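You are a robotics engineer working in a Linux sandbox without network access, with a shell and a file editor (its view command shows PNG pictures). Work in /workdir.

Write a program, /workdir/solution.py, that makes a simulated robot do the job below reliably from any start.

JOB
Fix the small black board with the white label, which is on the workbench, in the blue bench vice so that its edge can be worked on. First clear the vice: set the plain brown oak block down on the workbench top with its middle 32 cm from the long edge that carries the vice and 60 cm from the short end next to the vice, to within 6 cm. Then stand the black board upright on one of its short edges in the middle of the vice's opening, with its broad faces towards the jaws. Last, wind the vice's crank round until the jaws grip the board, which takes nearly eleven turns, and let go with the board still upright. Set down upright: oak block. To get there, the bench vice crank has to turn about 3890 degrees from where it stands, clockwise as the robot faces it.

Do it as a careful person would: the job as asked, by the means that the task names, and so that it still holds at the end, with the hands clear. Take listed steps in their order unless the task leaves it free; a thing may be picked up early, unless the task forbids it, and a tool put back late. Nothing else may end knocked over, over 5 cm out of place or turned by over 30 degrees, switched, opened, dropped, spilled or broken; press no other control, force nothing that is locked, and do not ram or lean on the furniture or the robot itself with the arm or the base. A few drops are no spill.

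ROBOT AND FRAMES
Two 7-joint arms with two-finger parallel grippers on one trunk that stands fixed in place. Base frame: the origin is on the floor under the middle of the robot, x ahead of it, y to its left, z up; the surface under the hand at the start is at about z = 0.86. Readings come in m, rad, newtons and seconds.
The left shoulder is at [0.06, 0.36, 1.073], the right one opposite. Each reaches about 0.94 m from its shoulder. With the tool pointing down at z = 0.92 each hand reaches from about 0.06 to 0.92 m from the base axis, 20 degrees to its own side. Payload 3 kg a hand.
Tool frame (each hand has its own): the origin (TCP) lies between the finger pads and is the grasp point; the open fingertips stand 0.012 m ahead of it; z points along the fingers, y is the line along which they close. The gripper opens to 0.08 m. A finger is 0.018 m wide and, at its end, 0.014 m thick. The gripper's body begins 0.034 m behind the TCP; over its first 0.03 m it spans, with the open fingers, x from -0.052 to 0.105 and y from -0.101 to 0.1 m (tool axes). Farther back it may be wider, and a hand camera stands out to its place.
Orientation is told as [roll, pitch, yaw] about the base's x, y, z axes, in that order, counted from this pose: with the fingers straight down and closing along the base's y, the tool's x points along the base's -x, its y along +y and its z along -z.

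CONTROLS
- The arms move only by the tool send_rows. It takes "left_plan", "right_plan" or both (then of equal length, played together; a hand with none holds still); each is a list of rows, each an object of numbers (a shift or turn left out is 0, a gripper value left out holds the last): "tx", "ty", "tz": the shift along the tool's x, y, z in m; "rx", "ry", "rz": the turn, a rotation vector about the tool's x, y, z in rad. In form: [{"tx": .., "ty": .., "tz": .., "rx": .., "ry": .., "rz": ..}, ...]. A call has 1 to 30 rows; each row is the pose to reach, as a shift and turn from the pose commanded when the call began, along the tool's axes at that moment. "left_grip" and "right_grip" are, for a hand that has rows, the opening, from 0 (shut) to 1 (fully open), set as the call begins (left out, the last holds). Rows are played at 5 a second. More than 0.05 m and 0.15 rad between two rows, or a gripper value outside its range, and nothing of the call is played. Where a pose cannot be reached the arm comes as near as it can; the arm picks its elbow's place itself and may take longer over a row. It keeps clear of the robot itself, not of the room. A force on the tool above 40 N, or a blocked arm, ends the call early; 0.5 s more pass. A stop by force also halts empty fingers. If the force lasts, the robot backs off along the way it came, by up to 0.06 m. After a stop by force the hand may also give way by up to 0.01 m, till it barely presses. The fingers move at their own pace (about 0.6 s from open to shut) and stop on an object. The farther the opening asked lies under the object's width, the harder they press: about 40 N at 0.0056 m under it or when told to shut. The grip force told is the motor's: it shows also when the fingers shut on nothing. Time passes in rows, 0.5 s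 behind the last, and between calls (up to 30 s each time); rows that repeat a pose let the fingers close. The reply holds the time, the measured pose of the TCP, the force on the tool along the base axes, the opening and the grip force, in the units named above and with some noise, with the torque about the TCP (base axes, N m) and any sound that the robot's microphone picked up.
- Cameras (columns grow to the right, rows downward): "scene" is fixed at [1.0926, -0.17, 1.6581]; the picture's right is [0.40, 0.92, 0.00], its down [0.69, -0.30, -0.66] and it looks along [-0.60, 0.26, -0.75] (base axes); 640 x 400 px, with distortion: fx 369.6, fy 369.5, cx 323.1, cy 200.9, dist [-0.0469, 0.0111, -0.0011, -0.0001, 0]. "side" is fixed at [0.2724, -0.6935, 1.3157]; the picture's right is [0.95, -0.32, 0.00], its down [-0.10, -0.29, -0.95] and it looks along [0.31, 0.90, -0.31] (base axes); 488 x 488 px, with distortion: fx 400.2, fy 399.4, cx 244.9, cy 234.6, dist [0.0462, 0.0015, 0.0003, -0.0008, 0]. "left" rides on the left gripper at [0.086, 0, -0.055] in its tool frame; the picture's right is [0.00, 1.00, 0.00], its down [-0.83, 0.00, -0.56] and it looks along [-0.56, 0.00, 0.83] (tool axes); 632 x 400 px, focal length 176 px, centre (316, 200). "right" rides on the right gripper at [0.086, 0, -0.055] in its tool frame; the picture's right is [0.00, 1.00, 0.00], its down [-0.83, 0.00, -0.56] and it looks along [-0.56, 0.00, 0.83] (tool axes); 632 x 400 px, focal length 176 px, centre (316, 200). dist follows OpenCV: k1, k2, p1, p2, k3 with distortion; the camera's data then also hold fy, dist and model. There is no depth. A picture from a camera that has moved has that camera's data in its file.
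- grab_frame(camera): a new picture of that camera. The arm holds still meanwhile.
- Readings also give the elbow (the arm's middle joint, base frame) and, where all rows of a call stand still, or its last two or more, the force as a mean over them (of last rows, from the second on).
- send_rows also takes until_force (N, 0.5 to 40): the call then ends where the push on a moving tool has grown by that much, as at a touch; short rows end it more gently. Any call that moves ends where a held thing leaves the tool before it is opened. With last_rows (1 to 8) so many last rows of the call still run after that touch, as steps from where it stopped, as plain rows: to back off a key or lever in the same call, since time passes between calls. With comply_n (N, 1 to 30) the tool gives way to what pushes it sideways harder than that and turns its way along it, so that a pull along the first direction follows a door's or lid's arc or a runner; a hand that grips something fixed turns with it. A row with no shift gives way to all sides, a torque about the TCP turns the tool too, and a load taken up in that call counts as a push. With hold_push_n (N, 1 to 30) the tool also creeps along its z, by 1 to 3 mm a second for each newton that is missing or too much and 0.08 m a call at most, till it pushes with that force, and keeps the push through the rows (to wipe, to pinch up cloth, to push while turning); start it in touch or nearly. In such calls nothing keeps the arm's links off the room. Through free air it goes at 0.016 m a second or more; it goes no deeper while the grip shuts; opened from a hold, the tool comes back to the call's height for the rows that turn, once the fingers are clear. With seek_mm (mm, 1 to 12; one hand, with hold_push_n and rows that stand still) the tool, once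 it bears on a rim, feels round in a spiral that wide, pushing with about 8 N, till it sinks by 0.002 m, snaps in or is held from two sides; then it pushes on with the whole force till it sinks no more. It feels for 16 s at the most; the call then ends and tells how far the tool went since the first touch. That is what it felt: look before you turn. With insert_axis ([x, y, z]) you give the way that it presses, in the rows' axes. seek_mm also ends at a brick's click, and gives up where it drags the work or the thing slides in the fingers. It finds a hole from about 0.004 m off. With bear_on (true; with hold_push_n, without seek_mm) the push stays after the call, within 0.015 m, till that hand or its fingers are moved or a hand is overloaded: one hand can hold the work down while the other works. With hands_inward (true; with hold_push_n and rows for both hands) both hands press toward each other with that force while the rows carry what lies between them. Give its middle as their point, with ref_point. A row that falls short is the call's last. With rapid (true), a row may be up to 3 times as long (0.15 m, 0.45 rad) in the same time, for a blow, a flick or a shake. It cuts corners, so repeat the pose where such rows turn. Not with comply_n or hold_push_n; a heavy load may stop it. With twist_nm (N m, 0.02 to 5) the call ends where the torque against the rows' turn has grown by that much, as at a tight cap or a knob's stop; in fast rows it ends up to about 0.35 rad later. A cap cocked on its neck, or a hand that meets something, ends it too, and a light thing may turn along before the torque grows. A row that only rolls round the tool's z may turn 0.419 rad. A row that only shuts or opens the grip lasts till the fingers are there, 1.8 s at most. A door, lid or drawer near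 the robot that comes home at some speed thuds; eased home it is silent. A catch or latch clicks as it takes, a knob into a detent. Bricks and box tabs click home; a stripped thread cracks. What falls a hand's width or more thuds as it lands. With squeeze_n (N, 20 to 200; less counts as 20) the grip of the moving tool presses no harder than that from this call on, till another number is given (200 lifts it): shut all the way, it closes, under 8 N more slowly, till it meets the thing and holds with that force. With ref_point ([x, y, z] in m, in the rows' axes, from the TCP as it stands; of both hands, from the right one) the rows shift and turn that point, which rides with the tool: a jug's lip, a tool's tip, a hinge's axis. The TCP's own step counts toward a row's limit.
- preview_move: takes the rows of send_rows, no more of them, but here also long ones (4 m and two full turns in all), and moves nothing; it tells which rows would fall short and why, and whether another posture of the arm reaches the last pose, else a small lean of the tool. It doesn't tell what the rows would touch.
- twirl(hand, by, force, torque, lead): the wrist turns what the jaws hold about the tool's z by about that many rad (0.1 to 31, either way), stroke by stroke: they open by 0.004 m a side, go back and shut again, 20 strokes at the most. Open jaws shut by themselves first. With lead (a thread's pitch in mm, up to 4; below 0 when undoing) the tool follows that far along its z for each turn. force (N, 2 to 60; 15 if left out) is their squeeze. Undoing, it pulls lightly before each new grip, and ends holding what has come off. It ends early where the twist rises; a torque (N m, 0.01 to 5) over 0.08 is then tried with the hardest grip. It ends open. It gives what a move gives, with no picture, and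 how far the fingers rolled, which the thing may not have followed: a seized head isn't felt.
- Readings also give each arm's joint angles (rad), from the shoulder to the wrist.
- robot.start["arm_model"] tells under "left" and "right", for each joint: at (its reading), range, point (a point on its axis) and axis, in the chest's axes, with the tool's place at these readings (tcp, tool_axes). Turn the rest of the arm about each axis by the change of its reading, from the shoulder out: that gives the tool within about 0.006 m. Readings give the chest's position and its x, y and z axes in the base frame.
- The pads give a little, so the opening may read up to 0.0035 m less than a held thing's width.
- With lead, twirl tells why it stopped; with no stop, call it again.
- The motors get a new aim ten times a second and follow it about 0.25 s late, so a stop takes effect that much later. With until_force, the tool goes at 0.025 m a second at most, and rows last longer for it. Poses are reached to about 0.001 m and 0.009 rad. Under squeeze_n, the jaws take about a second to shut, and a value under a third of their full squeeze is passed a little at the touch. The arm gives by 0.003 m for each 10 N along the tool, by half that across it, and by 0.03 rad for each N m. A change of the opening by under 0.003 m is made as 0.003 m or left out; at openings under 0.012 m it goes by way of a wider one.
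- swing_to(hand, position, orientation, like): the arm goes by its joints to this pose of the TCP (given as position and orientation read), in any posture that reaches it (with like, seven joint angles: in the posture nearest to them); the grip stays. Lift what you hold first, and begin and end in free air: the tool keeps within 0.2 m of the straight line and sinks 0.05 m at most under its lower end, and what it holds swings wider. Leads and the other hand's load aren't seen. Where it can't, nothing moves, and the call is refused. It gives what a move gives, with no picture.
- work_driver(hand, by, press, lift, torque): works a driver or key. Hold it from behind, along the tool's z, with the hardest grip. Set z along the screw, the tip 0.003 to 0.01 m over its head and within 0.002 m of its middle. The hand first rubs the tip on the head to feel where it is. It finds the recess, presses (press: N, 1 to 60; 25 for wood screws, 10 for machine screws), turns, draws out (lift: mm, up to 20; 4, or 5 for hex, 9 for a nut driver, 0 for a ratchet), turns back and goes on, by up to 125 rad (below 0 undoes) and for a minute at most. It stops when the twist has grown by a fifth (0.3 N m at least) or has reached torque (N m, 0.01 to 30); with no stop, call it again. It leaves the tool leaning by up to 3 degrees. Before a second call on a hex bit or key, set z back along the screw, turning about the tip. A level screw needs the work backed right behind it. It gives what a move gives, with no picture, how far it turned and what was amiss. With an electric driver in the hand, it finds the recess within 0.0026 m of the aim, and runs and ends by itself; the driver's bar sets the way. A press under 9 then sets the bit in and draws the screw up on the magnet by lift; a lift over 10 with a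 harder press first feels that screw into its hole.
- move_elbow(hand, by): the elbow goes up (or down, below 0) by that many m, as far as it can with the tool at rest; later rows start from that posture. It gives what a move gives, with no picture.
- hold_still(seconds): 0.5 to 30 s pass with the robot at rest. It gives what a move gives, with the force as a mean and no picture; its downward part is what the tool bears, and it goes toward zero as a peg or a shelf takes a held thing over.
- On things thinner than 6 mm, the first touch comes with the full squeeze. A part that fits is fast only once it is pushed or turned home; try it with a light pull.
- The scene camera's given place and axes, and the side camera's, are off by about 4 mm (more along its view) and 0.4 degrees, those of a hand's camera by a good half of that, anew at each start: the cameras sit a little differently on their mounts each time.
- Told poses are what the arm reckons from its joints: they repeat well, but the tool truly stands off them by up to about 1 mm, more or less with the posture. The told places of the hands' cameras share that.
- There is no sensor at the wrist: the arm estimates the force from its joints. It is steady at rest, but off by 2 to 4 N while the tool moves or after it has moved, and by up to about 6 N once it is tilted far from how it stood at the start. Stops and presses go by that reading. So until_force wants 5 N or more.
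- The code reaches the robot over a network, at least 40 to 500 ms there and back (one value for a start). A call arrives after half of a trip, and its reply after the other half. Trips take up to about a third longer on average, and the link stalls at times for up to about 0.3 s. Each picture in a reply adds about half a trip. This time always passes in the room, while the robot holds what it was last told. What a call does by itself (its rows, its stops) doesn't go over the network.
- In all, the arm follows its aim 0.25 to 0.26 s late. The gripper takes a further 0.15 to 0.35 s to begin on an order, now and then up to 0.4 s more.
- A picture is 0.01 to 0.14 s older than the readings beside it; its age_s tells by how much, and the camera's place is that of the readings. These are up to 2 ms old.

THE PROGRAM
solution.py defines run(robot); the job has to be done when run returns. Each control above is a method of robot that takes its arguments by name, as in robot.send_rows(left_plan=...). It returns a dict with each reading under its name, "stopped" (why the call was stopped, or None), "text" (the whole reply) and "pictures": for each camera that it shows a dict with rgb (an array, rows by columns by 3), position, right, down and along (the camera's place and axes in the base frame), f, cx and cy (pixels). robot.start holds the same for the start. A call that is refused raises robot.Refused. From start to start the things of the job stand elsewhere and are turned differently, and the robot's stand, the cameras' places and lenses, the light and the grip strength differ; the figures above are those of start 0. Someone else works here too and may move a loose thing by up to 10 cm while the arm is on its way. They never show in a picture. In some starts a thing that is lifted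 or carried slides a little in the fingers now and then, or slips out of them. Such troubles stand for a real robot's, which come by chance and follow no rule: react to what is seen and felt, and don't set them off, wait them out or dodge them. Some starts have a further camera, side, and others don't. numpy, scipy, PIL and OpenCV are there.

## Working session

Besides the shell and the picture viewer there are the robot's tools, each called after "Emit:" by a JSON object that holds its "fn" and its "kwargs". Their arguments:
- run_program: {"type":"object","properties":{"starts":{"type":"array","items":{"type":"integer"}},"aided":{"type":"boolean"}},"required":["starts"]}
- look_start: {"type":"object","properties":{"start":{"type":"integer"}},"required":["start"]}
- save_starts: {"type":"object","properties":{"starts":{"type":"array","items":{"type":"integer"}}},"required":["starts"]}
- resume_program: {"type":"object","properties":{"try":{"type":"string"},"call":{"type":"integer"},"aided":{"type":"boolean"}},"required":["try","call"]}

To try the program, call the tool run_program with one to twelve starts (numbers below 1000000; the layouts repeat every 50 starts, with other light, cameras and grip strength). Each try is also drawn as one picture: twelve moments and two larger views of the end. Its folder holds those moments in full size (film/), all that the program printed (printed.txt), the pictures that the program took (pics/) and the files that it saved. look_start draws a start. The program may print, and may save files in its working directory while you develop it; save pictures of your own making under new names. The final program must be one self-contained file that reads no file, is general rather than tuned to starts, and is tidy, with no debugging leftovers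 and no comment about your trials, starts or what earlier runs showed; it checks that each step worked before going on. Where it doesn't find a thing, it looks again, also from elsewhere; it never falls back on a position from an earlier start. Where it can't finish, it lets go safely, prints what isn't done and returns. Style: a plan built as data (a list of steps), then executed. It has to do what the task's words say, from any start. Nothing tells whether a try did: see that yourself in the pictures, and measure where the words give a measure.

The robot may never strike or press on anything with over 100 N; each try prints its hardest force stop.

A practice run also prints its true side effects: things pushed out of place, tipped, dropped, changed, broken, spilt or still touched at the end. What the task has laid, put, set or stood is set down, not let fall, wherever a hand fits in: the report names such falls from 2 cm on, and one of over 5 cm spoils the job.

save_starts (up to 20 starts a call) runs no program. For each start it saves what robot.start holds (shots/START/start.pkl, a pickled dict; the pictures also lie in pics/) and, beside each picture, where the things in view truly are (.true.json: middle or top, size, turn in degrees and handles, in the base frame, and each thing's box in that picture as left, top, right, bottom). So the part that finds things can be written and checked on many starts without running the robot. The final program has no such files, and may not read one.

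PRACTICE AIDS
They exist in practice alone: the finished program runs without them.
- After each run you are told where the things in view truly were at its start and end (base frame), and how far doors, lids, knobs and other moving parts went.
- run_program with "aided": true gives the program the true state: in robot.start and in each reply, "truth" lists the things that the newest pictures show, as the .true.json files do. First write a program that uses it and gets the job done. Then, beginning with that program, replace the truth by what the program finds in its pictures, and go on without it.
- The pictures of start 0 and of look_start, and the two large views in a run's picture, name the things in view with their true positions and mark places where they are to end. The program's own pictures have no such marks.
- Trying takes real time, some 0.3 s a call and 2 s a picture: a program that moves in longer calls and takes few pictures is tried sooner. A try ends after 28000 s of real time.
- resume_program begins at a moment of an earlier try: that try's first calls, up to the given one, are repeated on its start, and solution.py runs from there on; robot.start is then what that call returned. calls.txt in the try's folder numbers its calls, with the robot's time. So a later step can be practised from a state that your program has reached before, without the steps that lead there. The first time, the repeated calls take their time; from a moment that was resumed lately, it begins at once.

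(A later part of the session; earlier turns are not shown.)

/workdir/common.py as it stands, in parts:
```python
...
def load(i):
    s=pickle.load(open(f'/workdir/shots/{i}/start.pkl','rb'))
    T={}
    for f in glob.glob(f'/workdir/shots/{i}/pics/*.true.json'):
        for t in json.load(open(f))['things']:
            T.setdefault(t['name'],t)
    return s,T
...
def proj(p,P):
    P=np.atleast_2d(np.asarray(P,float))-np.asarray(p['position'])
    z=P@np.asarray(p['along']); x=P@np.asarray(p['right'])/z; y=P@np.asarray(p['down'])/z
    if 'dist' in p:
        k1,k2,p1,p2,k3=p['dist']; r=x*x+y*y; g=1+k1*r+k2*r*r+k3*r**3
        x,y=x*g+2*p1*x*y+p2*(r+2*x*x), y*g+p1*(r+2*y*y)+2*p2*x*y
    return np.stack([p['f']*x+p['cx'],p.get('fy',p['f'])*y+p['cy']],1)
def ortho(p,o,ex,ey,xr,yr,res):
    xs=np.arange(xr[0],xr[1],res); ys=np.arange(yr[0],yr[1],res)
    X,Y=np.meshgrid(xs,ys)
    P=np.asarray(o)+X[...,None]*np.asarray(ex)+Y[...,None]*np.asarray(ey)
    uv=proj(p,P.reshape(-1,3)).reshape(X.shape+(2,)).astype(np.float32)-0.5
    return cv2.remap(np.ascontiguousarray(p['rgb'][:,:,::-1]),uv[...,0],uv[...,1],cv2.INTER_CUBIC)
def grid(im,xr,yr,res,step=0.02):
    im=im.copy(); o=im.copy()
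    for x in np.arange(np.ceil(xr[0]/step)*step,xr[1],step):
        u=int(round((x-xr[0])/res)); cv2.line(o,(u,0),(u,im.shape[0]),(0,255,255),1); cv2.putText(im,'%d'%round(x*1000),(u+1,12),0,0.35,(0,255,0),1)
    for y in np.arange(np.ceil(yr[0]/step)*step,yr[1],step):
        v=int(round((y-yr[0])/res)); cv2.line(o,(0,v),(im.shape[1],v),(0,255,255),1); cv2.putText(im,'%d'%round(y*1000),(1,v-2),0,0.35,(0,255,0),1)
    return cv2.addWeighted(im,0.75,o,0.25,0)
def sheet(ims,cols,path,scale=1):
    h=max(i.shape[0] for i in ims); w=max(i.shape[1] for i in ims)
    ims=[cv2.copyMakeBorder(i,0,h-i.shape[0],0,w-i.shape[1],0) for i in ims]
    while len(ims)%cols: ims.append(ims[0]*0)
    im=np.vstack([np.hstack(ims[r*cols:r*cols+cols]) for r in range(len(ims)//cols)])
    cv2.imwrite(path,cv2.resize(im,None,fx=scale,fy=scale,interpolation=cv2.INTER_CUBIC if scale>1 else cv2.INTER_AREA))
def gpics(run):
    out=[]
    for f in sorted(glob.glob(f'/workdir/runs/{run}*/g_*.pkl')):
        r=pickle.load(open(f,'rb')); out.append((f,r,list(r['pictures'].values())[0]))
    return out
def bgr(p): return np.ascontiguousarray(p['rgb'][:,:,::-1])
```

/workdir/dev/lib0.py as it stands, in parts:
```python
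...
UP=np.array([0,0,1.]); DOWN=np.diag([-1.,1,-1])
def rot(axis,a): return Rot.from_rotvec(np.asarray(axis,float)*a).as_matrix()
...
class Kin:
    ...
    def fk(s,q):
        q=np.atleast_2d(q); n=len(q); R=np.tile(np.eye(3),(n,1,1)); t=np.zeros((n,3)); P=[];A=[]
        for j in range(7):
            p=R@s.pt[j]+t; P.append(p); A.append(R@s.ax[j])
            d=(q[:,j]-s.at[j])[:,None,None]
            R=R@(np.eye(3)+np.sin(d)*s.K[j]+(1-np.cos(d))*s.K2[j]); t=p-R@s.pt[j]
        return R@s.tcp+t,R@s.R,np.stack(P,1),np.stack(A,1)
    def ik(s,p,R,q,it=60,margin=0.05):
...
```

```bash
cd /workdir; cut -c1-260 runs/005_start2/printed.txt | head -48; cat runs/005_start2/calls.txt | sed -n 24,50p | tr '\n' ';'
```

```text
True
BOARD {'name': 'finish sample', 'centre': [0.815, 0.07, 0.868], 'size': [0.1, 0.07, 0.016], 'yaw': 47.0, 'tilt': 0, 'foot_top_z': [0.86, 0.876]}
left move [0.761 0.044 1.036] err mm [ 0.6 -0.8  0.1] F [-1.5  0.5 -1.9] w 0.0799 q [ 0.178  0.887  0.494  0.887 -0.379  1.443 -1.768] None
left move [0.791 0.044 0.976] err mm [0.8 0.8 0.1] F [-3.7 -0.3 -1.6] w 0.0799 q [ 0.44   0.869  0.173  1.112 -0.934  1.19  -1.395] None
BOARD {'name': 'finish sample', 'centre': [0.815, 0.07, 0.868], 'size': [0.1, 0.07, 0.016], 'yaw': 47.0, 'tilt': 0, 'foot_top_z': [0.86, 0.876]}
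left move [0.791 0.044 0.906] err mm [0.4 0.3 0.7] F [-2.2 -0.3 -0.6] w 0.0799 q [ 0.45   0.958  0.147  1.122 -0.963  1.114 -1.319] None
BOARD {'name': 'finish sample', 'centre': [0.815, 0.07, 0.868], 'size': [0.1, 0.07, 0.016], 'yaw': 47.0, 'tilt': 0, 'foot_top_z': [0.86, 0.876]}
left move [0.791 0.044 0.871] err mm [0.2 0.4 4.4] F [-1.5  2.7  0.3] w 0.0799 q [ 0.454  1.007  0.134  1.11  -0.972  1.084 -1.292] stopped in row 9 (left hand): the force on the tool changed by as much as was asked; the commanded pose now lies on the row's li
left move [0.791 0.045 0.876] err mm [-0.1  0.1  0.2] F [-1.5  2.6 -0.9] w 0.0799 q [ 0.454  1.005  0.134  1.11  -0.972  1.086 -1.293] None
left grip 0.0697 30.2 [-1.2  2.6 -1. ] None
BOARD {'name': 'finish sample', 'centre': [0.815, 0.07, 0.868], 'size': [0.1, 0.07, 0.016], 'yaw': 47.0, 'tilt': 0, 'foot_top_z': [0.86, 0.876]}
left move [0.791 0.045 0.906] err mm [ 0.  -1.   0.7] F [-2.8  2.1 -2. ] w 0.0697 q [ 0.454  0.958  0.143  1.119 -0.956  1.114 -1.323] None
BOARD {'name': 'finish sample', 'centre': [0.815, 0.069, 0.899], 'size': [0.1, 0.07, 0.016], 'yaw': 47.0, 'tilt': 0, 'foot_top_z': [0.891, 0.907]}
left move [0.711 0.015 1.026] err mm [-0.6 -0.4  0.8] F [-2.1 -0.2 -2.5] w 0.0697 q [ 0.15   0.709  0.508  1.225 -0.34   1.285 -1.679] None
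left move [0.64 0.06 1.1 ] err mm [-0.1 -0.3  0. ] F [-1.9  0.6 -3.4] w 0.0697 q [ 0.298  0.154  0.222  1.894 -0.284  0.812  0.675] None
BOARD {'name': 'finish sample', 'centre': [0.631, 0.06, 1.065], 'size': [0.1, 0.07, 0.016], 'yaw': 179.0, 'tilt': 62, 'foot_top_z': [1.017, 1.113]}
left move [0.582 0.22  1.1  ] err mm [-0.1 -0.4  0.5] F [-1.8  0.8 -0.7] w 0.0697 q [-0.045 -0.246  0.199  2.512 -1.079  0.087  1.206] None
BOARD {'name': 'finish sample', 'centre': [0.59, 0.219, 1.066], 'size': [0.1, 0.07, 0.016], 'yaw': 125.0, 'tilt': 90, 'foot_top_z': [1.016, 1.116]}
left move [0.582 0.22  1.03 ] err mm [ 0.8 -0.8  0.2] F [-2.2  3.   0.2] w 0.0697 q [-0.188 -0.086  0.328  2.409 -1.798  0.087  1.906] None
BOARD {'name': 'finish sample', 'centre': [0.59, 0.219, 0.995], 'size': [0.1, 0.07, 0.016], 'yaw': 125.0, 'tilt': 90, 'foot_top_z': [0.945, 1.045]}
left move [0.582 0.22  1.01 ] err mm [0.7 0.  5.2] F [-2.5  2.   0. ] w 0.0697 q [-0.176 -0.051  0.328  2.393 -1.923  0.108  2.032] stopped in row 7 (left hand): the force on the tool changed by as much as was asked; the commanded pose now lies on the row's li
BOARD {'name': 'finish sample', 'centre': [0.59, 0.22, 0.98], 'size': [0.1, 0.07, 0.016], 'yaw': 128.0, 'tilt': 90, 'foot_top_z': [0.93, 1.03]}
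left grip 0.0796 0.2 [-2.4  1.9 -0.3] None
BOARD {'name': 'finish sample', 'centre': [0.59, 0.22, 0.98], 'size': [0.1, 0.07, 0.016], 'yaw': 94.0, 'tilt': 90, 'foot_top_z': [0.93, 1.03]}
left move [0.552 0.22  1.065] err mm [ 0.3 -0.7 -0.5] F [-1.8  1.6 -1.4] w 0.0796 q [-0.169 -0.26   0.304  2.553 -1.435  0.042  1.569] None
left move [0.57 0.22 1.14] err mm [-0.2  0.3 -0.3] F [-0.2  2.8 -2.7] w 0.0796 q [ 0.466 -0.101 -0.192  2.007 -0.014  1.23   0.279] None
BOARD {'name': 'finish sample', 'centre': [0.59, 0.22, 0.98], 'size': [0.1, 0.07, 0.016], 'yaw': 94.0, 'tilt': 90, 'foot_top_z': [0.93, 1.03]}
left move [0.35 0.7  1.25] err mm [-1.1 -0.1 -1.7] F [-0.6  0.5 -0.7] w 0.0796 q [ 0.15  -0.536 -0.764  1.967 -0.353  1.58  -0.545] None
right move [0.39 0.15 1.06] err mm [-0.5  0.4  0. ] F [-1.  -0.4  0.3] w 0.0799 q [-0.665 -0.476  1.681  2.157 -0.253  0.606  1.3  ] None
right move [0.4  0.15 0.9 ] err mm [-0.7  0.1 -0.7] F [-0.1 -0.1  1.6] w 0.0799 q [-1.016 -0.735  2.068  2.208 -0.106  0.284  1.367] None
right move [0.4  0.15 0.9 ] err mm [-0.1 -0.9 -0.3] F [-0.7  0.8  0.5] w 0.0799 q [-1.038 -0.74   2.093  2.122 -0.171  0.483  1.314] None
right grip 0.0197 30.0 [-1.   0.1 -0.2] None
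STROKE 90 [-0.1 -2.8  3.4] [ 0.53 -0.13  0.16] [ -1.  -34.4   9.2] 0.0197 30.3 [-0.819 -1.449  1.96   1.991  2.862  0.375 -0.323] 60.4 None
right grip 0.0357 0.0 [0.1 0.6 1.1] None
right move [0.4  0.22 0.83] err mm [ -0.7 -34.8   8.3] F [-0.6  0.4  0.3] w 0.0357 q [-1.644 -0.918  2.859  1.501  2.306 -0.574 -1.037] None
right grip 0.0201 30.1 [0.3 1.8 2. ] None
STROKE 180 [1.4 2.3 0.9] [ 0.16 -0.21 -0.01] [0. 0. 0.] 0.0197 30.2 [-1.115 -1.1    2.241  1.773  2.484  0.019 -0.546] 82.1 stopped in row 6 (right hand): the force on the tool passed its limit at 45 N (the readings are from after the stop); the commanded pose
right grip 0.0357 0.2 [ 0.4 -0.7  0.6] None
right move [0.4  0.29 0.9 ] err mm [ 0.9 -1.2  0.6] F [-0.6  0.2  0.8] w 0.0357 q [-1.042 -1.426  1.798  1.491  0.756  0.951  0.862] None
right grip 0.0 23.1 [0.2 0.4 1.2] None
STROKE 270 [-0.6  0.   1.2] [ 0.32 -0.19  0.08] [-0.6 27.3 -4.2] 0.0 23.5 [-1.129 -0.915  2.086  2.161 -0.054 -0.572  2.077] 97.1 None
right grip 0.036 0.1 [-0.7 -0.1  1. ] None
right move [0.4  0.22 0.97] err mm [-0.1 27.  -4.4] F [-0.5 -0.3 -0.5] w 0.036 q [-1.306 -0.901  2.311  1.414 -0.239  1.229  1.073] None
right grip 0.0 23.4 [-0.7  0.3 -0.4] None
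STROKE 360 [-0.5  1.4  1.3] [ 0.19 -0.15  0.02] [-2.1 12.8 41.4] 0.0 23.7 [-1.134e+00 -7.210e-01  2.138e+00  2.402e+00  2.000e-03 -5.720e-01
  1.738e+00] 97.1 None
right grip 0.036 0.0 [0.7 0.4 0.4] None
right move [0.4  0.15 0.9 ] err mm [-0.8 12.5 41. ] F [-0.7  0.5  0.2] w 0.036 q [-1.141 -0.876  2.18   1.707 -0.271  1.183  0.998] None
24 46.9 s grab_frame;25 50.1 s send_rows;26 52.8 s send_rows;27 52.8 s grab_frame;28 54.0 s send_rows;29 54.0 s grab_frame;30 56.6 s send_rows;31 57.5 s send_rows;32 59.5 s send_rows;33 59.5 s grab_frame;34 61.5 s send_rows;35 61.5 s grab_frame;36 63.7 s send_rows;37 69.1 s send_rows;38 69.1 s grab_frame;39 71.1 s send_rows;40 71.1 s grab_frame;41 72.7 s send_rows;42 72.7 s grab_frame;43 75.0 s send_rows;44 75.0 s grab_frame;45 75.1 s grab_frame;46 77.1 s send_rows;47 77.1 s grab_frame;48 78.9 s send_rows;49 81.2 s send_rows;50 81.2 s grab_frame;
```

View /workdir/runs/005_start2/film.png

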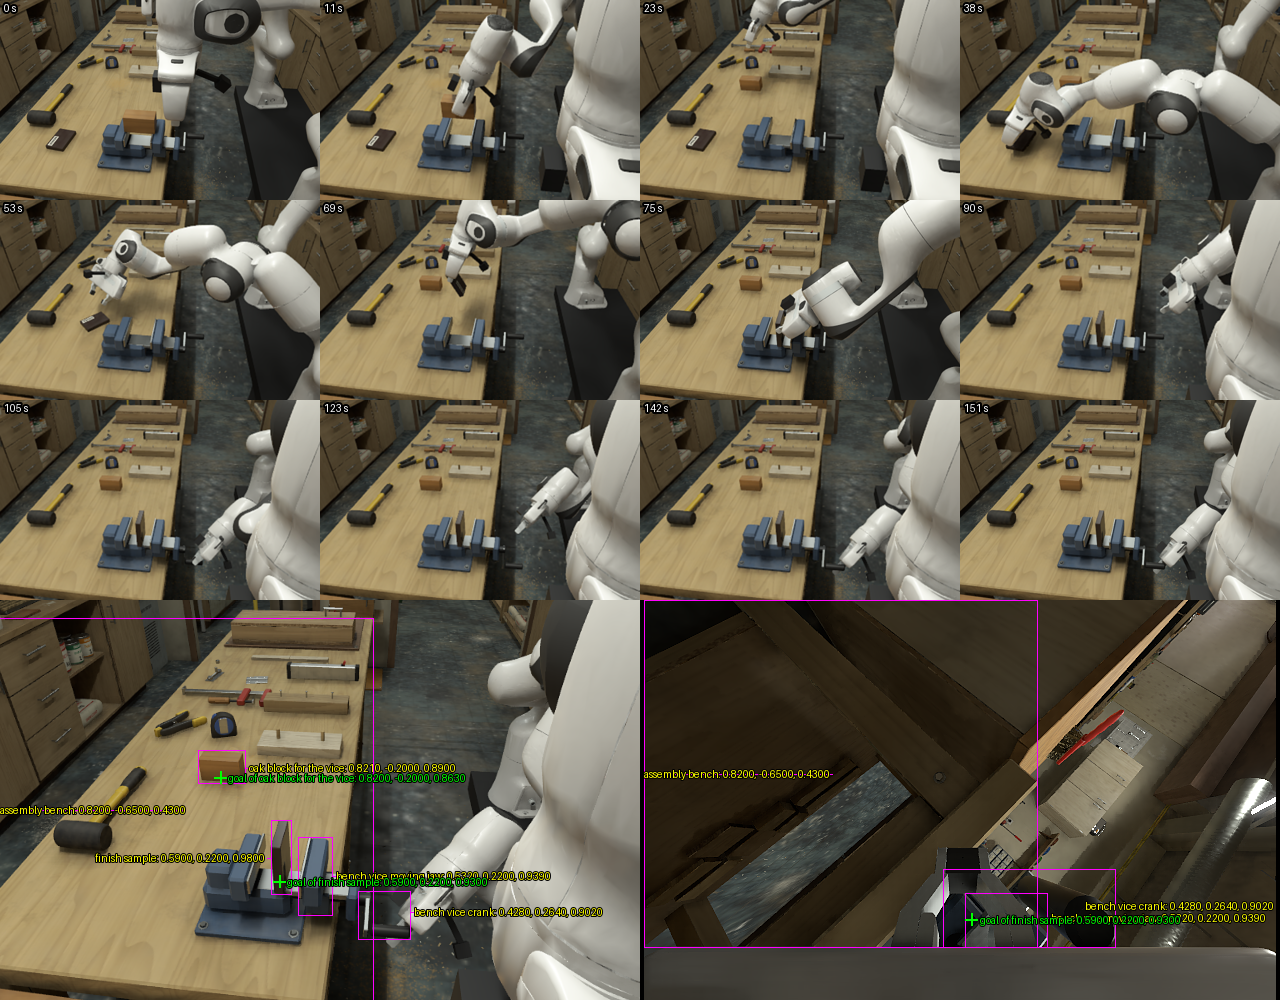

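```bash
cd /workdir; cat > dev/t_ik.py <<'E'
import sys; sys.path.insert(0,'/workdir'); sys.path.insert(0,'/workdir/dev')
from common import *; from lib0 import *
import re
s,_=load(2)
K={h:Kin(s['arm_model'][h],np.array(s['chest position'])) for h in ['left','right']}
np.set_printoptions(precision=2,suppress=True,linewidth=150)
def swivel(k,q):
    x,R,P,A=k.fk(q); S,E,Wr=P[0,0],P[0,3],P[0,5]; d=(Wr-S)/np.linalg.norm(Wr-S); e=E-S; e-=d*(e@d); u=UP-d*d[2]
    return np.degrees(np.arctan2(np.cross(u,e)@d,u@e))
for run in ['003','004','005']:
    last={}
    n=0
    for line in open(glob.glob(f'runs/{run}*/printed.txt')[0]):
        m=re.match(r'(left|right) move .* q \[([^\]]*)\]',line)
        if not m: continue
        h=m[1]; q=np.array(m[2].split(),float); k=K[h]; n+=1
        if h in last and n<19:
            q0=last[h]; p0,R0,_,_=k.fk(q0); p1,R1,_,_=k.fk(q); rv=Rot.from_matrix(R1[0]@R0[0].T).as_rotvec()
            if np.linalg.norm(p1-p0)>0.05:
                qq=q0
                for t in np.linspace(0,1,40)[1:]: qq,e=k.ik(p0+(p1-p0)*t,rot(rv,t)@R0[0],qq,it=4,margin=0.0)
                print(run,h,'real',q,'minnorm-real',qq[0]-q,'swivel %.0f -> %.0f (mn %.0f)'%(swivel(k,q0),swivel(k,q),swivel(k,qq)))
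        last[h]=q
E
python3 dev/t_ik.py
```

```text
003 left real [ 0.15 -0.34  0.15  2.25  0.05  1.23  0.27] minnorm-real [ 0.  0. -0.  0. -0. -0.  0.] swivel 0 -> 3 (mn 3)
003 left real [-0.14 -0.53 -0.48  2.07 -0.23  1.56 -0.56] minnorm-real [ 0.01 -0.   -0.01 -0.   -0.01  0.    0.01] swivel 3 -> -21 (mn -22)
003 right real [ 0.8   0.68  0.13  1.31 -0.53  0.94  1.16] minnorm-real [-0.01  0.    0.01 -0.   -0.01  0.    0.  ] swivel 6 -> 5 (mn 5)
003 right real [ 0.8   0.64  0.14  1.22 -0.49  1.06  1.1 ] minnorm-real [-0.  0.  0. -0. -0.  0.  0.] swivel 5 -> 5 (mn 5)
003 right real [ 0.15  0.51  0.09  1.47 -0.2   0.74  0.34] minnorm-real [-0.01  0.    0.01 -0.   -0.01  0.    0.  ] swivel 5 -> 2 (mn 3)
003 right real [ 0.18  0.7   0.03  1.58 -0.25  0.44  0.41] minnorm-real [-0.    0.    0.   -0.   -0.01  0.    0.  ] swivel 2 -> 1 (mn 1)
003 right real [ 0.17  0.39  0.07  1.58 -0.18  0.75  0.34] minnorm-real [-0.01  0.    0.01 -0.   -0.    0.    0.  ] swivel 1 -> 2 (mn 2)
003 right real [ 0.8   0.63  0.15  1.16 -0.48  1.12  1.07] minnorm-real [-0.    0.    0.01 -0.   -0.    0.    0.  ] swivel 2 -> 5 (mn 6)
003 right real [ 0.78  0.23  0.17  1.83 -0.51  0.88  1.23] minnorm-real [ 0. -0. -0.  0.  0. -0. -0.] swivel 5 -> 2 (mn 2)
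003 right real [ 0.91  0.15  0.17  2.1  -0.86  0.77  1.67] minnorm-real [ 0. -0. -0.  0.  0. -0. -0.] swivel 2 -> 2 (mn 2)
003 right real [ 0.94  0.37  0.12  2.1  -1.1   0.64  1.94] minnorm-real [ 0. -0. -0.  0.  0. -0. -0.] swivel 2 -> 3 (mn 2)
004 right real [ 0.8   0.68  0.13  1.31 -0.52  0.95  1.16] minnorm-real [-0.01  0.    0.01 -0.   -0.01  0.    0.  ] swivel 6 -> 5 (mn 5)
004 right real [ 0.8   0.64  0.14  1.21 -0.49  1.06  1.1 ] minnorm-real [-0.  0.  0. -0. -0.  0.  0.] swivel 5 -> 5 (mn 5)
004 right real [ 0.15  0.51  0.08  1.47 -0.2   0.75  0.34] minnorm-real [-0.01  0.    0.01 -0.   -0.01  0.    0.  ] swivel 5 -> 2 (mn 3)
004 right real [ 0.18  0.7   0.03  1.58 -0.25  0.45  0.41] minnorm-real [-0.  0.  0. -0. -0.  0.  0.] swivel 2 -> 1 (mn 1)
004 right real [ 0.17  0.39  0.07  1.58 -0.18  0.76  0.34] minnorm-real [-0.01  0.    0.01 -0.   -0.    0.    0.  ] swivel 1 -> 2 (mn 2)
004 right real [-0.07 -0.51 -0.13  2.24 -0.06  1.4  -0.18] minnorm-real [ 0. -0. -0. -0. -0.  0.  0.] swivel 2 -> 5 (mn 5)
004 left real [ 0.19  0.46  0.01  1.25 -0.    1.43  0.2 ] minnorm-real [ 0.01 -0.   -0.01  0.    0.01  0.   -0.  ] swivel -20 -> -0 (mn 0)
004 left real [ 0.22  0.74 -0.01  1.29 -0.09  0.59  0.17] minnorm-real [ 0.  0. -0.  0.  0. -0. -0.] swivel -0 -> 0 (mn 0)
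004 left real [ 0.21  1.02 -0.01  1.09 -0.09  0.52  0.17] minnorm-real [-0. -0.  0. -0. -0.  0.  0.] swivel 0 -> 1 (mn 1)
004 left real [ 0.3   0.95 -0.06  1.26 -0.11  0.41  0.27] minnorm-real [-0. -0.  0. -0. -0.  0.  0.] swivel 1 -> 3 (mn 3)
004 left real [ 0.11  0.94  0.34  1.25 -0.13  0.69 -0.51] minnorm-real [ 0. -0. -0.  0.  0. -0. -0.] swivel 3 -> -16 (mn -16)
004 left real [ 0.1   0.79  0.36  1.2  -0.1   0.88 -0.49] minnorm-real [-0.  0.  0. -0. -0.  0.  0.] swivel -16 -> -15 (mn -15)
005 left real [ 0.44  0.87  0.17  1.11 -0.93  1.19 -1.4 ] minnorm-real [-0.    0.    0.01 -0.   -0.01  0.    0.  ] swivel -22 -> -8 (mn -8)
005 left real [ 0.45  0.96  0.15  1.12 -0.96  1.11 -1.32] minnorm-real [-0.    0.    0.01 -0.   -0.    0.    0.  ] swivel -8 -> -7 (mn -7)
005 left real [ 0.15  0.71  0.51  1.23 -0.34  1.28 -1.68] minnorm-real [-0.    0.    0.01 -0.   -0.01  0.    0.  ] swivel -7 -> -19 (mn -19)
005 left real [ 0.3   0.15  0.22  1.89 -0.28  0.81  0.68] minnorm-real [-0.01  0.    0.01 -0.   -0.    0.    0.  ] swivel -19 -> -2 (mn -2)
005 left real [-0.04 -0.25  0.2   2.51 -1.08  0.09  1.21] minnorm-real [-0. -0.  0.  0.  0. -0. -0.] swivel -2 -> 3 (mn 3)
005 left real [-0.19 -0.09  0.33  2.41 -1.8   0.09  1.91] minnorm-real [ 0.01  0.   -0.01  0.    0.    0.   -0.  ] swivel 3 -> 2 (mn 2)
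005 left real [-0.17 -0.26  0.3   2.55 -1.44  0.04  1.57] minnorm-real [-0. -0.  0. -0. -0. -0.  0.] swivel 1 -> 5 (mn 5)
005 left real [ 0.47 -0.1  -0.19  2.01 -0.01  1.23  0.28] minnorm-real [ 0.02 -0.   -0.02 -0.   -0.    0.    0.  ] swivel 5 -> -1 (mn -1)
005 left real [ 0.15 -0.54 -0.76  1.97 -0.35  1.58 -0.55] minnorm-real [-0.  0.  0.  0.  0. -0. -0.] swivel -1 -> -31 (mn -31)
005 right real [-1.02 -0.73  2.07  2.21 -0.11  0.28  1.37] minnorm-real [-0.01  0.01  0.01 -0.   -0.03  0.    0.02] swivel -28 -> -36 (mn -36)
005 right real [-1.64 -0.92  2.86  1.5   2.31 -0.57 -1.04] minnorm-real [ 0.48  0.04 -0.62  0.64 -2.34  0.62  2.53] swivel -36 -> -13 (mn -38)
```

```bash
cd /workdir; python3 -c "
from common import *
G=gpics('005')
print([g[0][-14:] for g in G])
sheet([bgr(g[2]) for g in G[1:]],3,'v/z.png')
"
```

```text
['/g_01_left.pkl', '/g_02_left.pkl', '/g_03_left.pkl', '/g_04_left.pkl', '/g_05_left.pkl', '/g_06_left.pkl', '/g_07_left.pkl', '/g_08_left.pkl', '/g_09_left.pkl', 'g_10_scene.pkl', '/g_11_left.pkl', '/g_12_left.pkl']
```

View /workdir/v/z.png

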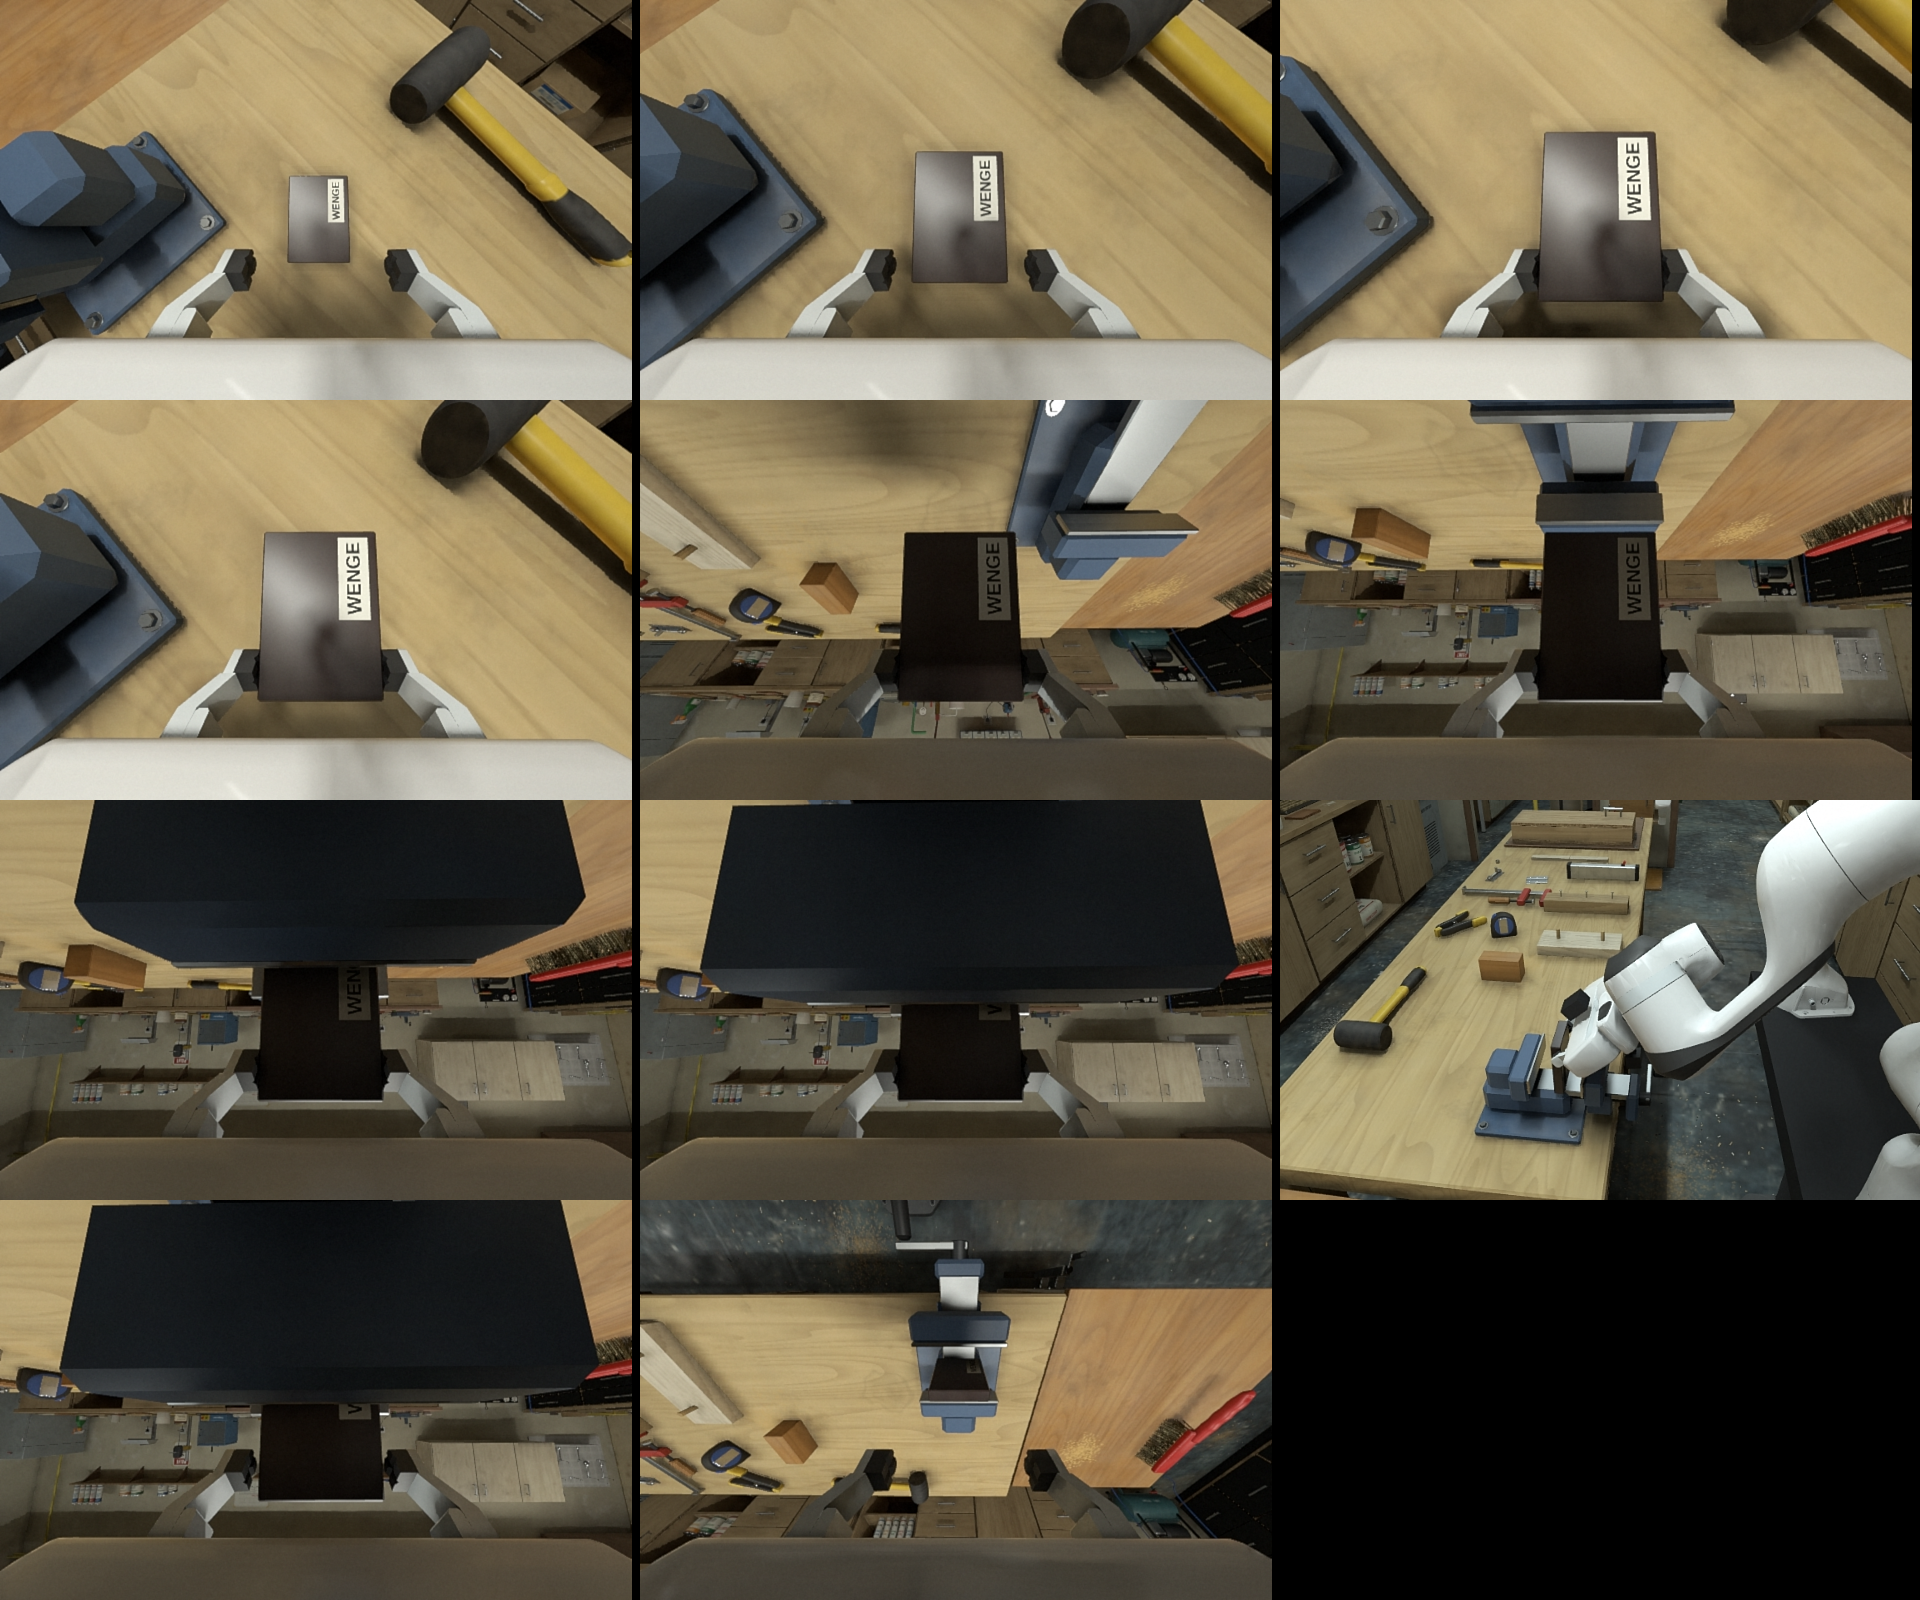

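```bash
cd /workdir; cat >> common.py <<'E'
def vframe(T):
    v=T['vice throat']; a=np.radians(round(v['yaw'])); M=np.eye(4); M[:3,:3]=Rot.from_euler('z',a).as_matrix(); M[:3,3]=np.array(v['top'])*[1,1,0]+[0,0,0.86]; return M
def bframe(t):
    M=np.eye(4); M[:3,:3]=Rot.from_euler('z',np.radians(t['yaw'])).as_matrix(); M[:3,3]=t['centre']; return M
def ap(M,P): return np.asarray(P,float)@M[:3,:3].T+M[:3,3]
E
python3 -c "import matplotlib" ; python3 - <<'E'
from common import *
def chroma(rgb):
    f=cv2.GaussianBlur(rgb.astype(np.float32),(0,0),0.8)+4
    l=np.log(f); return np.dstack([l.mean(2),(l[...,0]+l[...,1])/2-l[...,2],l[...,0]-l[...,1]])
ims=[]
for i in [0,1,5,9,10,23,7,29]:
    s,T=load(i); p=s['pictures']['left']; c=chroma(p['rgb']); V=vframe(T)
    g=np.array([[x,y,0] for x in np.linspace(-.05,.35,15) for y in np.linspace(-.5,.15,20)]); uv=proj(p,ap(V,g)).astype(int); ok=(uv[:,0]>0)&(uv[:,0]<632)&(uv[:,1]>0)&(uv[:,1]<250)
    ref=np.median(c[uv[ok,1],uv[ok,0]],0); print(i,ref)
    d=c-ref
    cm=lambda a,r:cv2.applyColorMap(np.clip(a/r*127+127,0,255).astype(np.uint8),cv2.COLORMAP_TURBO)
    ims+= [bgr(p)[:330],cm(d[...,1],1.0)[:330],cm(d[...,2],0.35)[:330]]
sheet(ims[:15],3,'v/z.png')
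E
```

```text
0 [5.1484804  0.34416366 0.09184957]
1 [4.893594   0.5430515  0.21473384]
5 [4.848789   0.47872066 0.12628412]
9 [5.0980926  0.3814001  0.07706738]
10 [4.787265   0.36253452 0.04205823]
23 [4.944824   0.41282082 0.10121202]
7 [4.874936   0.39184833 0.06584716]
29 [5.045024   0.47010756 0.15448618]Traceback (most recent call last):
  File "<string>", line 1, in <module>
    import matplotlib
ModuleNotFoundError: No module named 'matplotlib'
```

View /workdir/v/z.png

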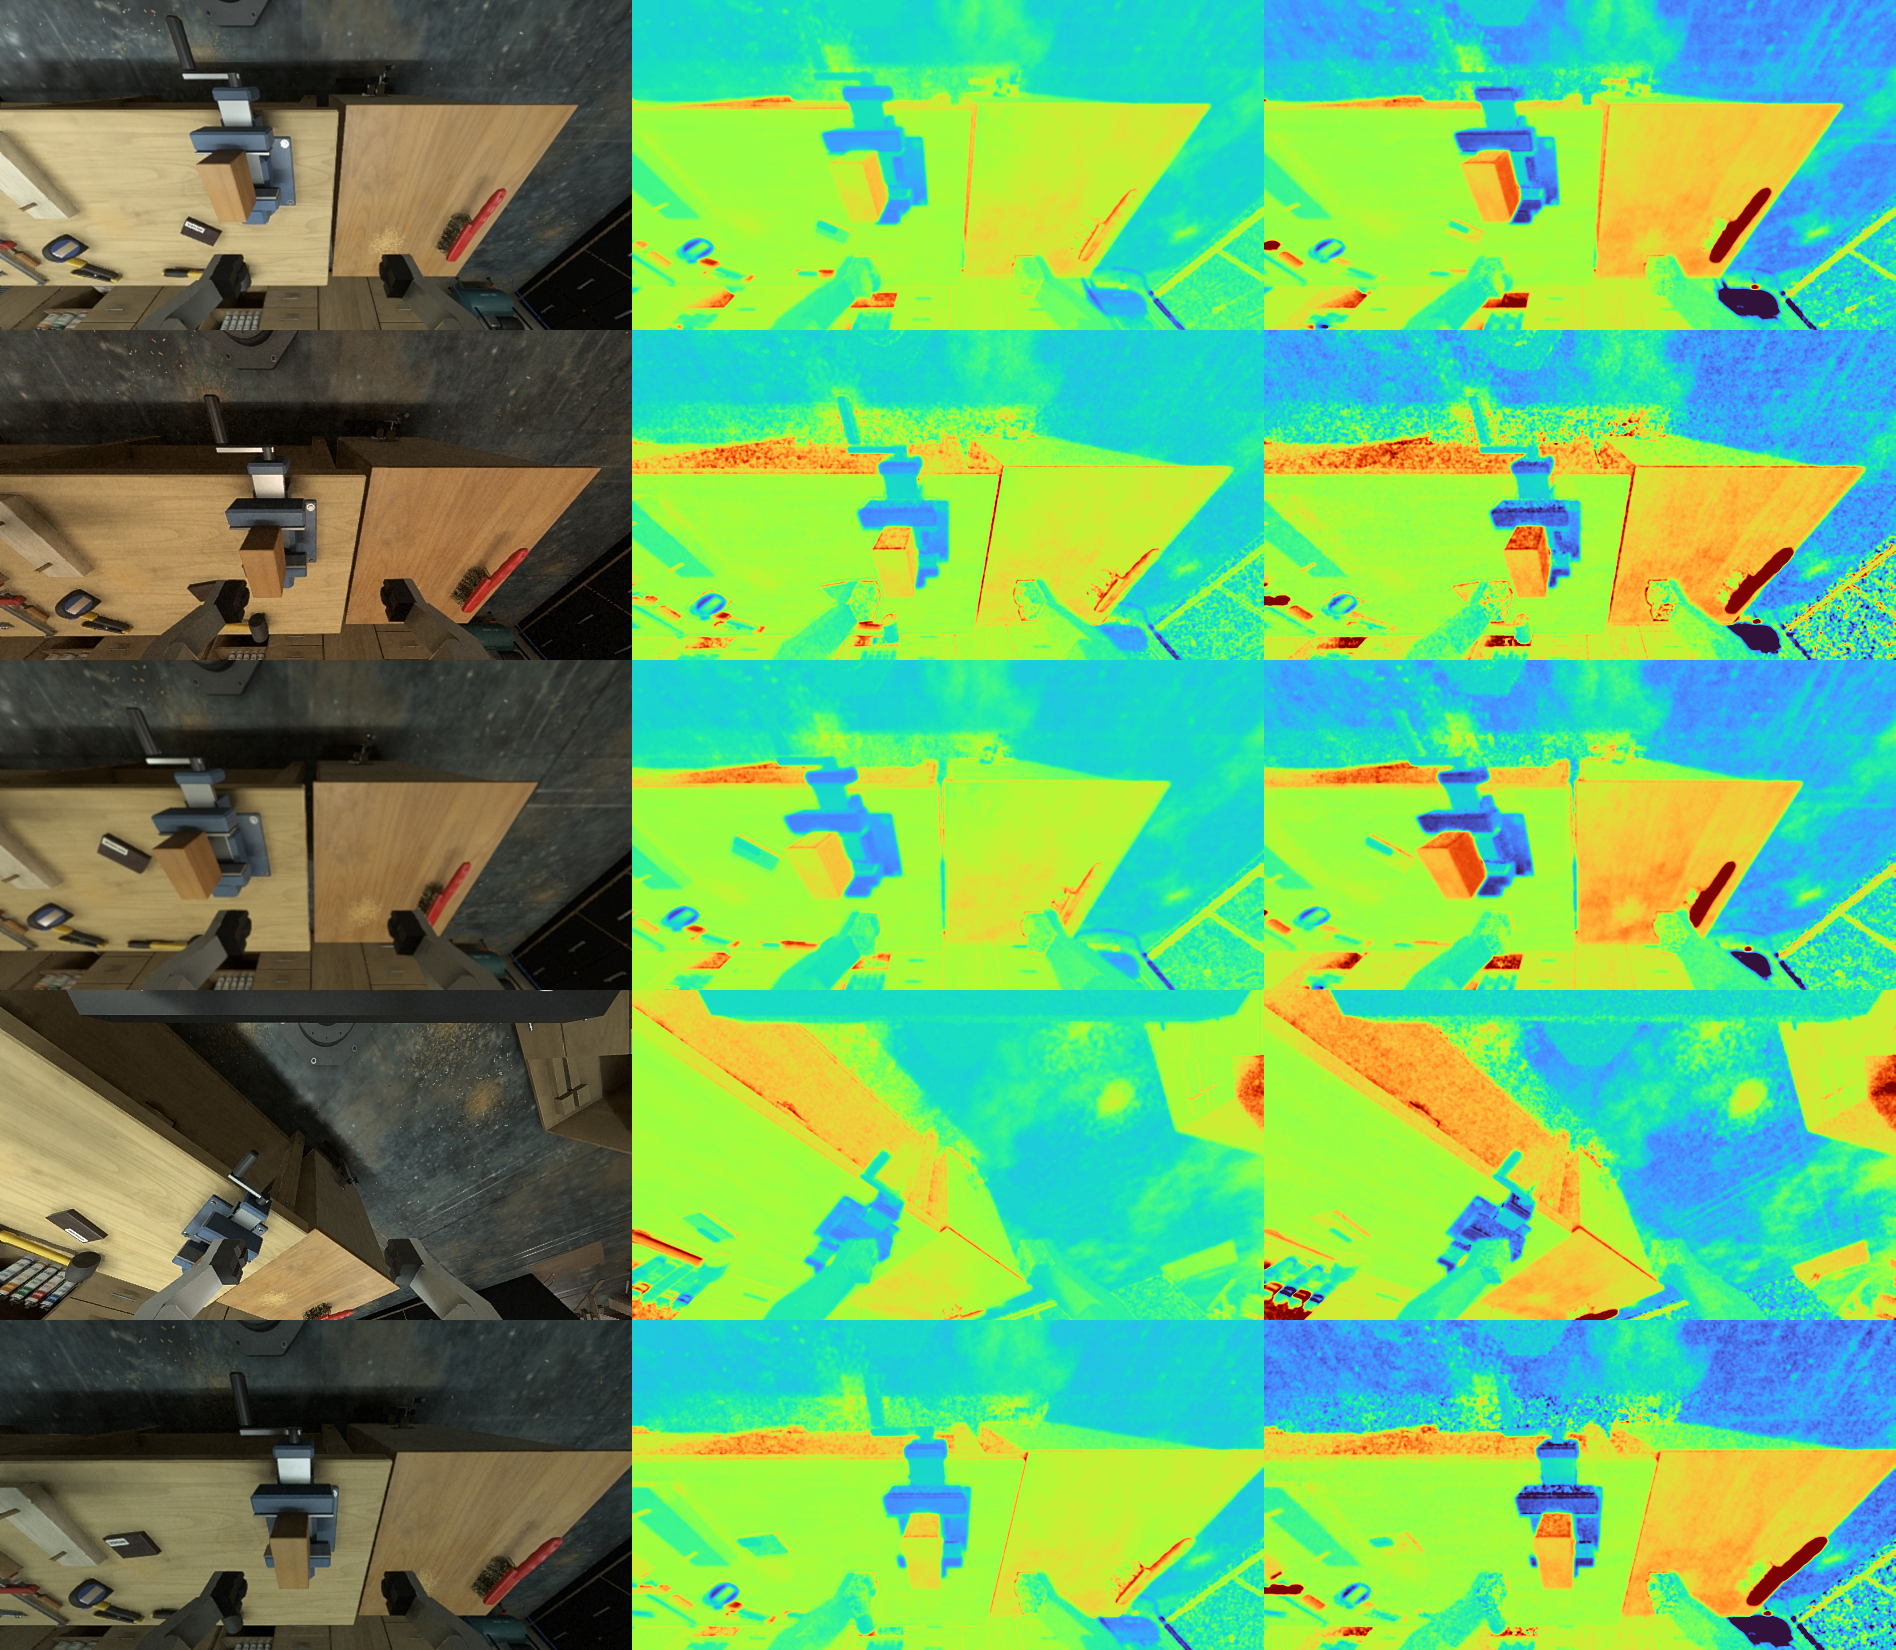

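```bash
cd /workdir; python3 - <<'E'
from common import *
G=gpics('005')+gpics('003')
def zoom(p,box,k): 
    x0,y0,x1,y1=box; return cv2.resize((255*(bgr(p)[y0:y1,x0:x1]/255)**0.7).astype(np.uint8),None,fx=k,fy=k,interpolation=cv2.INTER_CUBIC)
a=zoom(G[1][2],(130,235,510,355),4)
# top-down orthos of the vice on several planes
p=[g for g in gpics('003')]
s,T=load(2); V=vframe(T)
ims=[]
for pic,z in [(p[0][2],0.012),(p[0][2],0.12),(p[1][2],0.04)]:
    xr=(-0.12,0.12);yr=(-0.24,0.16)
    ims.append(grid(ortho(pic,V[:3,3]+[0,0,z],[0,1,0],[1,0,0],xr,yr,0.00045),xr,yr,0.00045))
sheet([a,np.hstack(ims)],1,'v/z.png')
E
```

```text
(no output)
```

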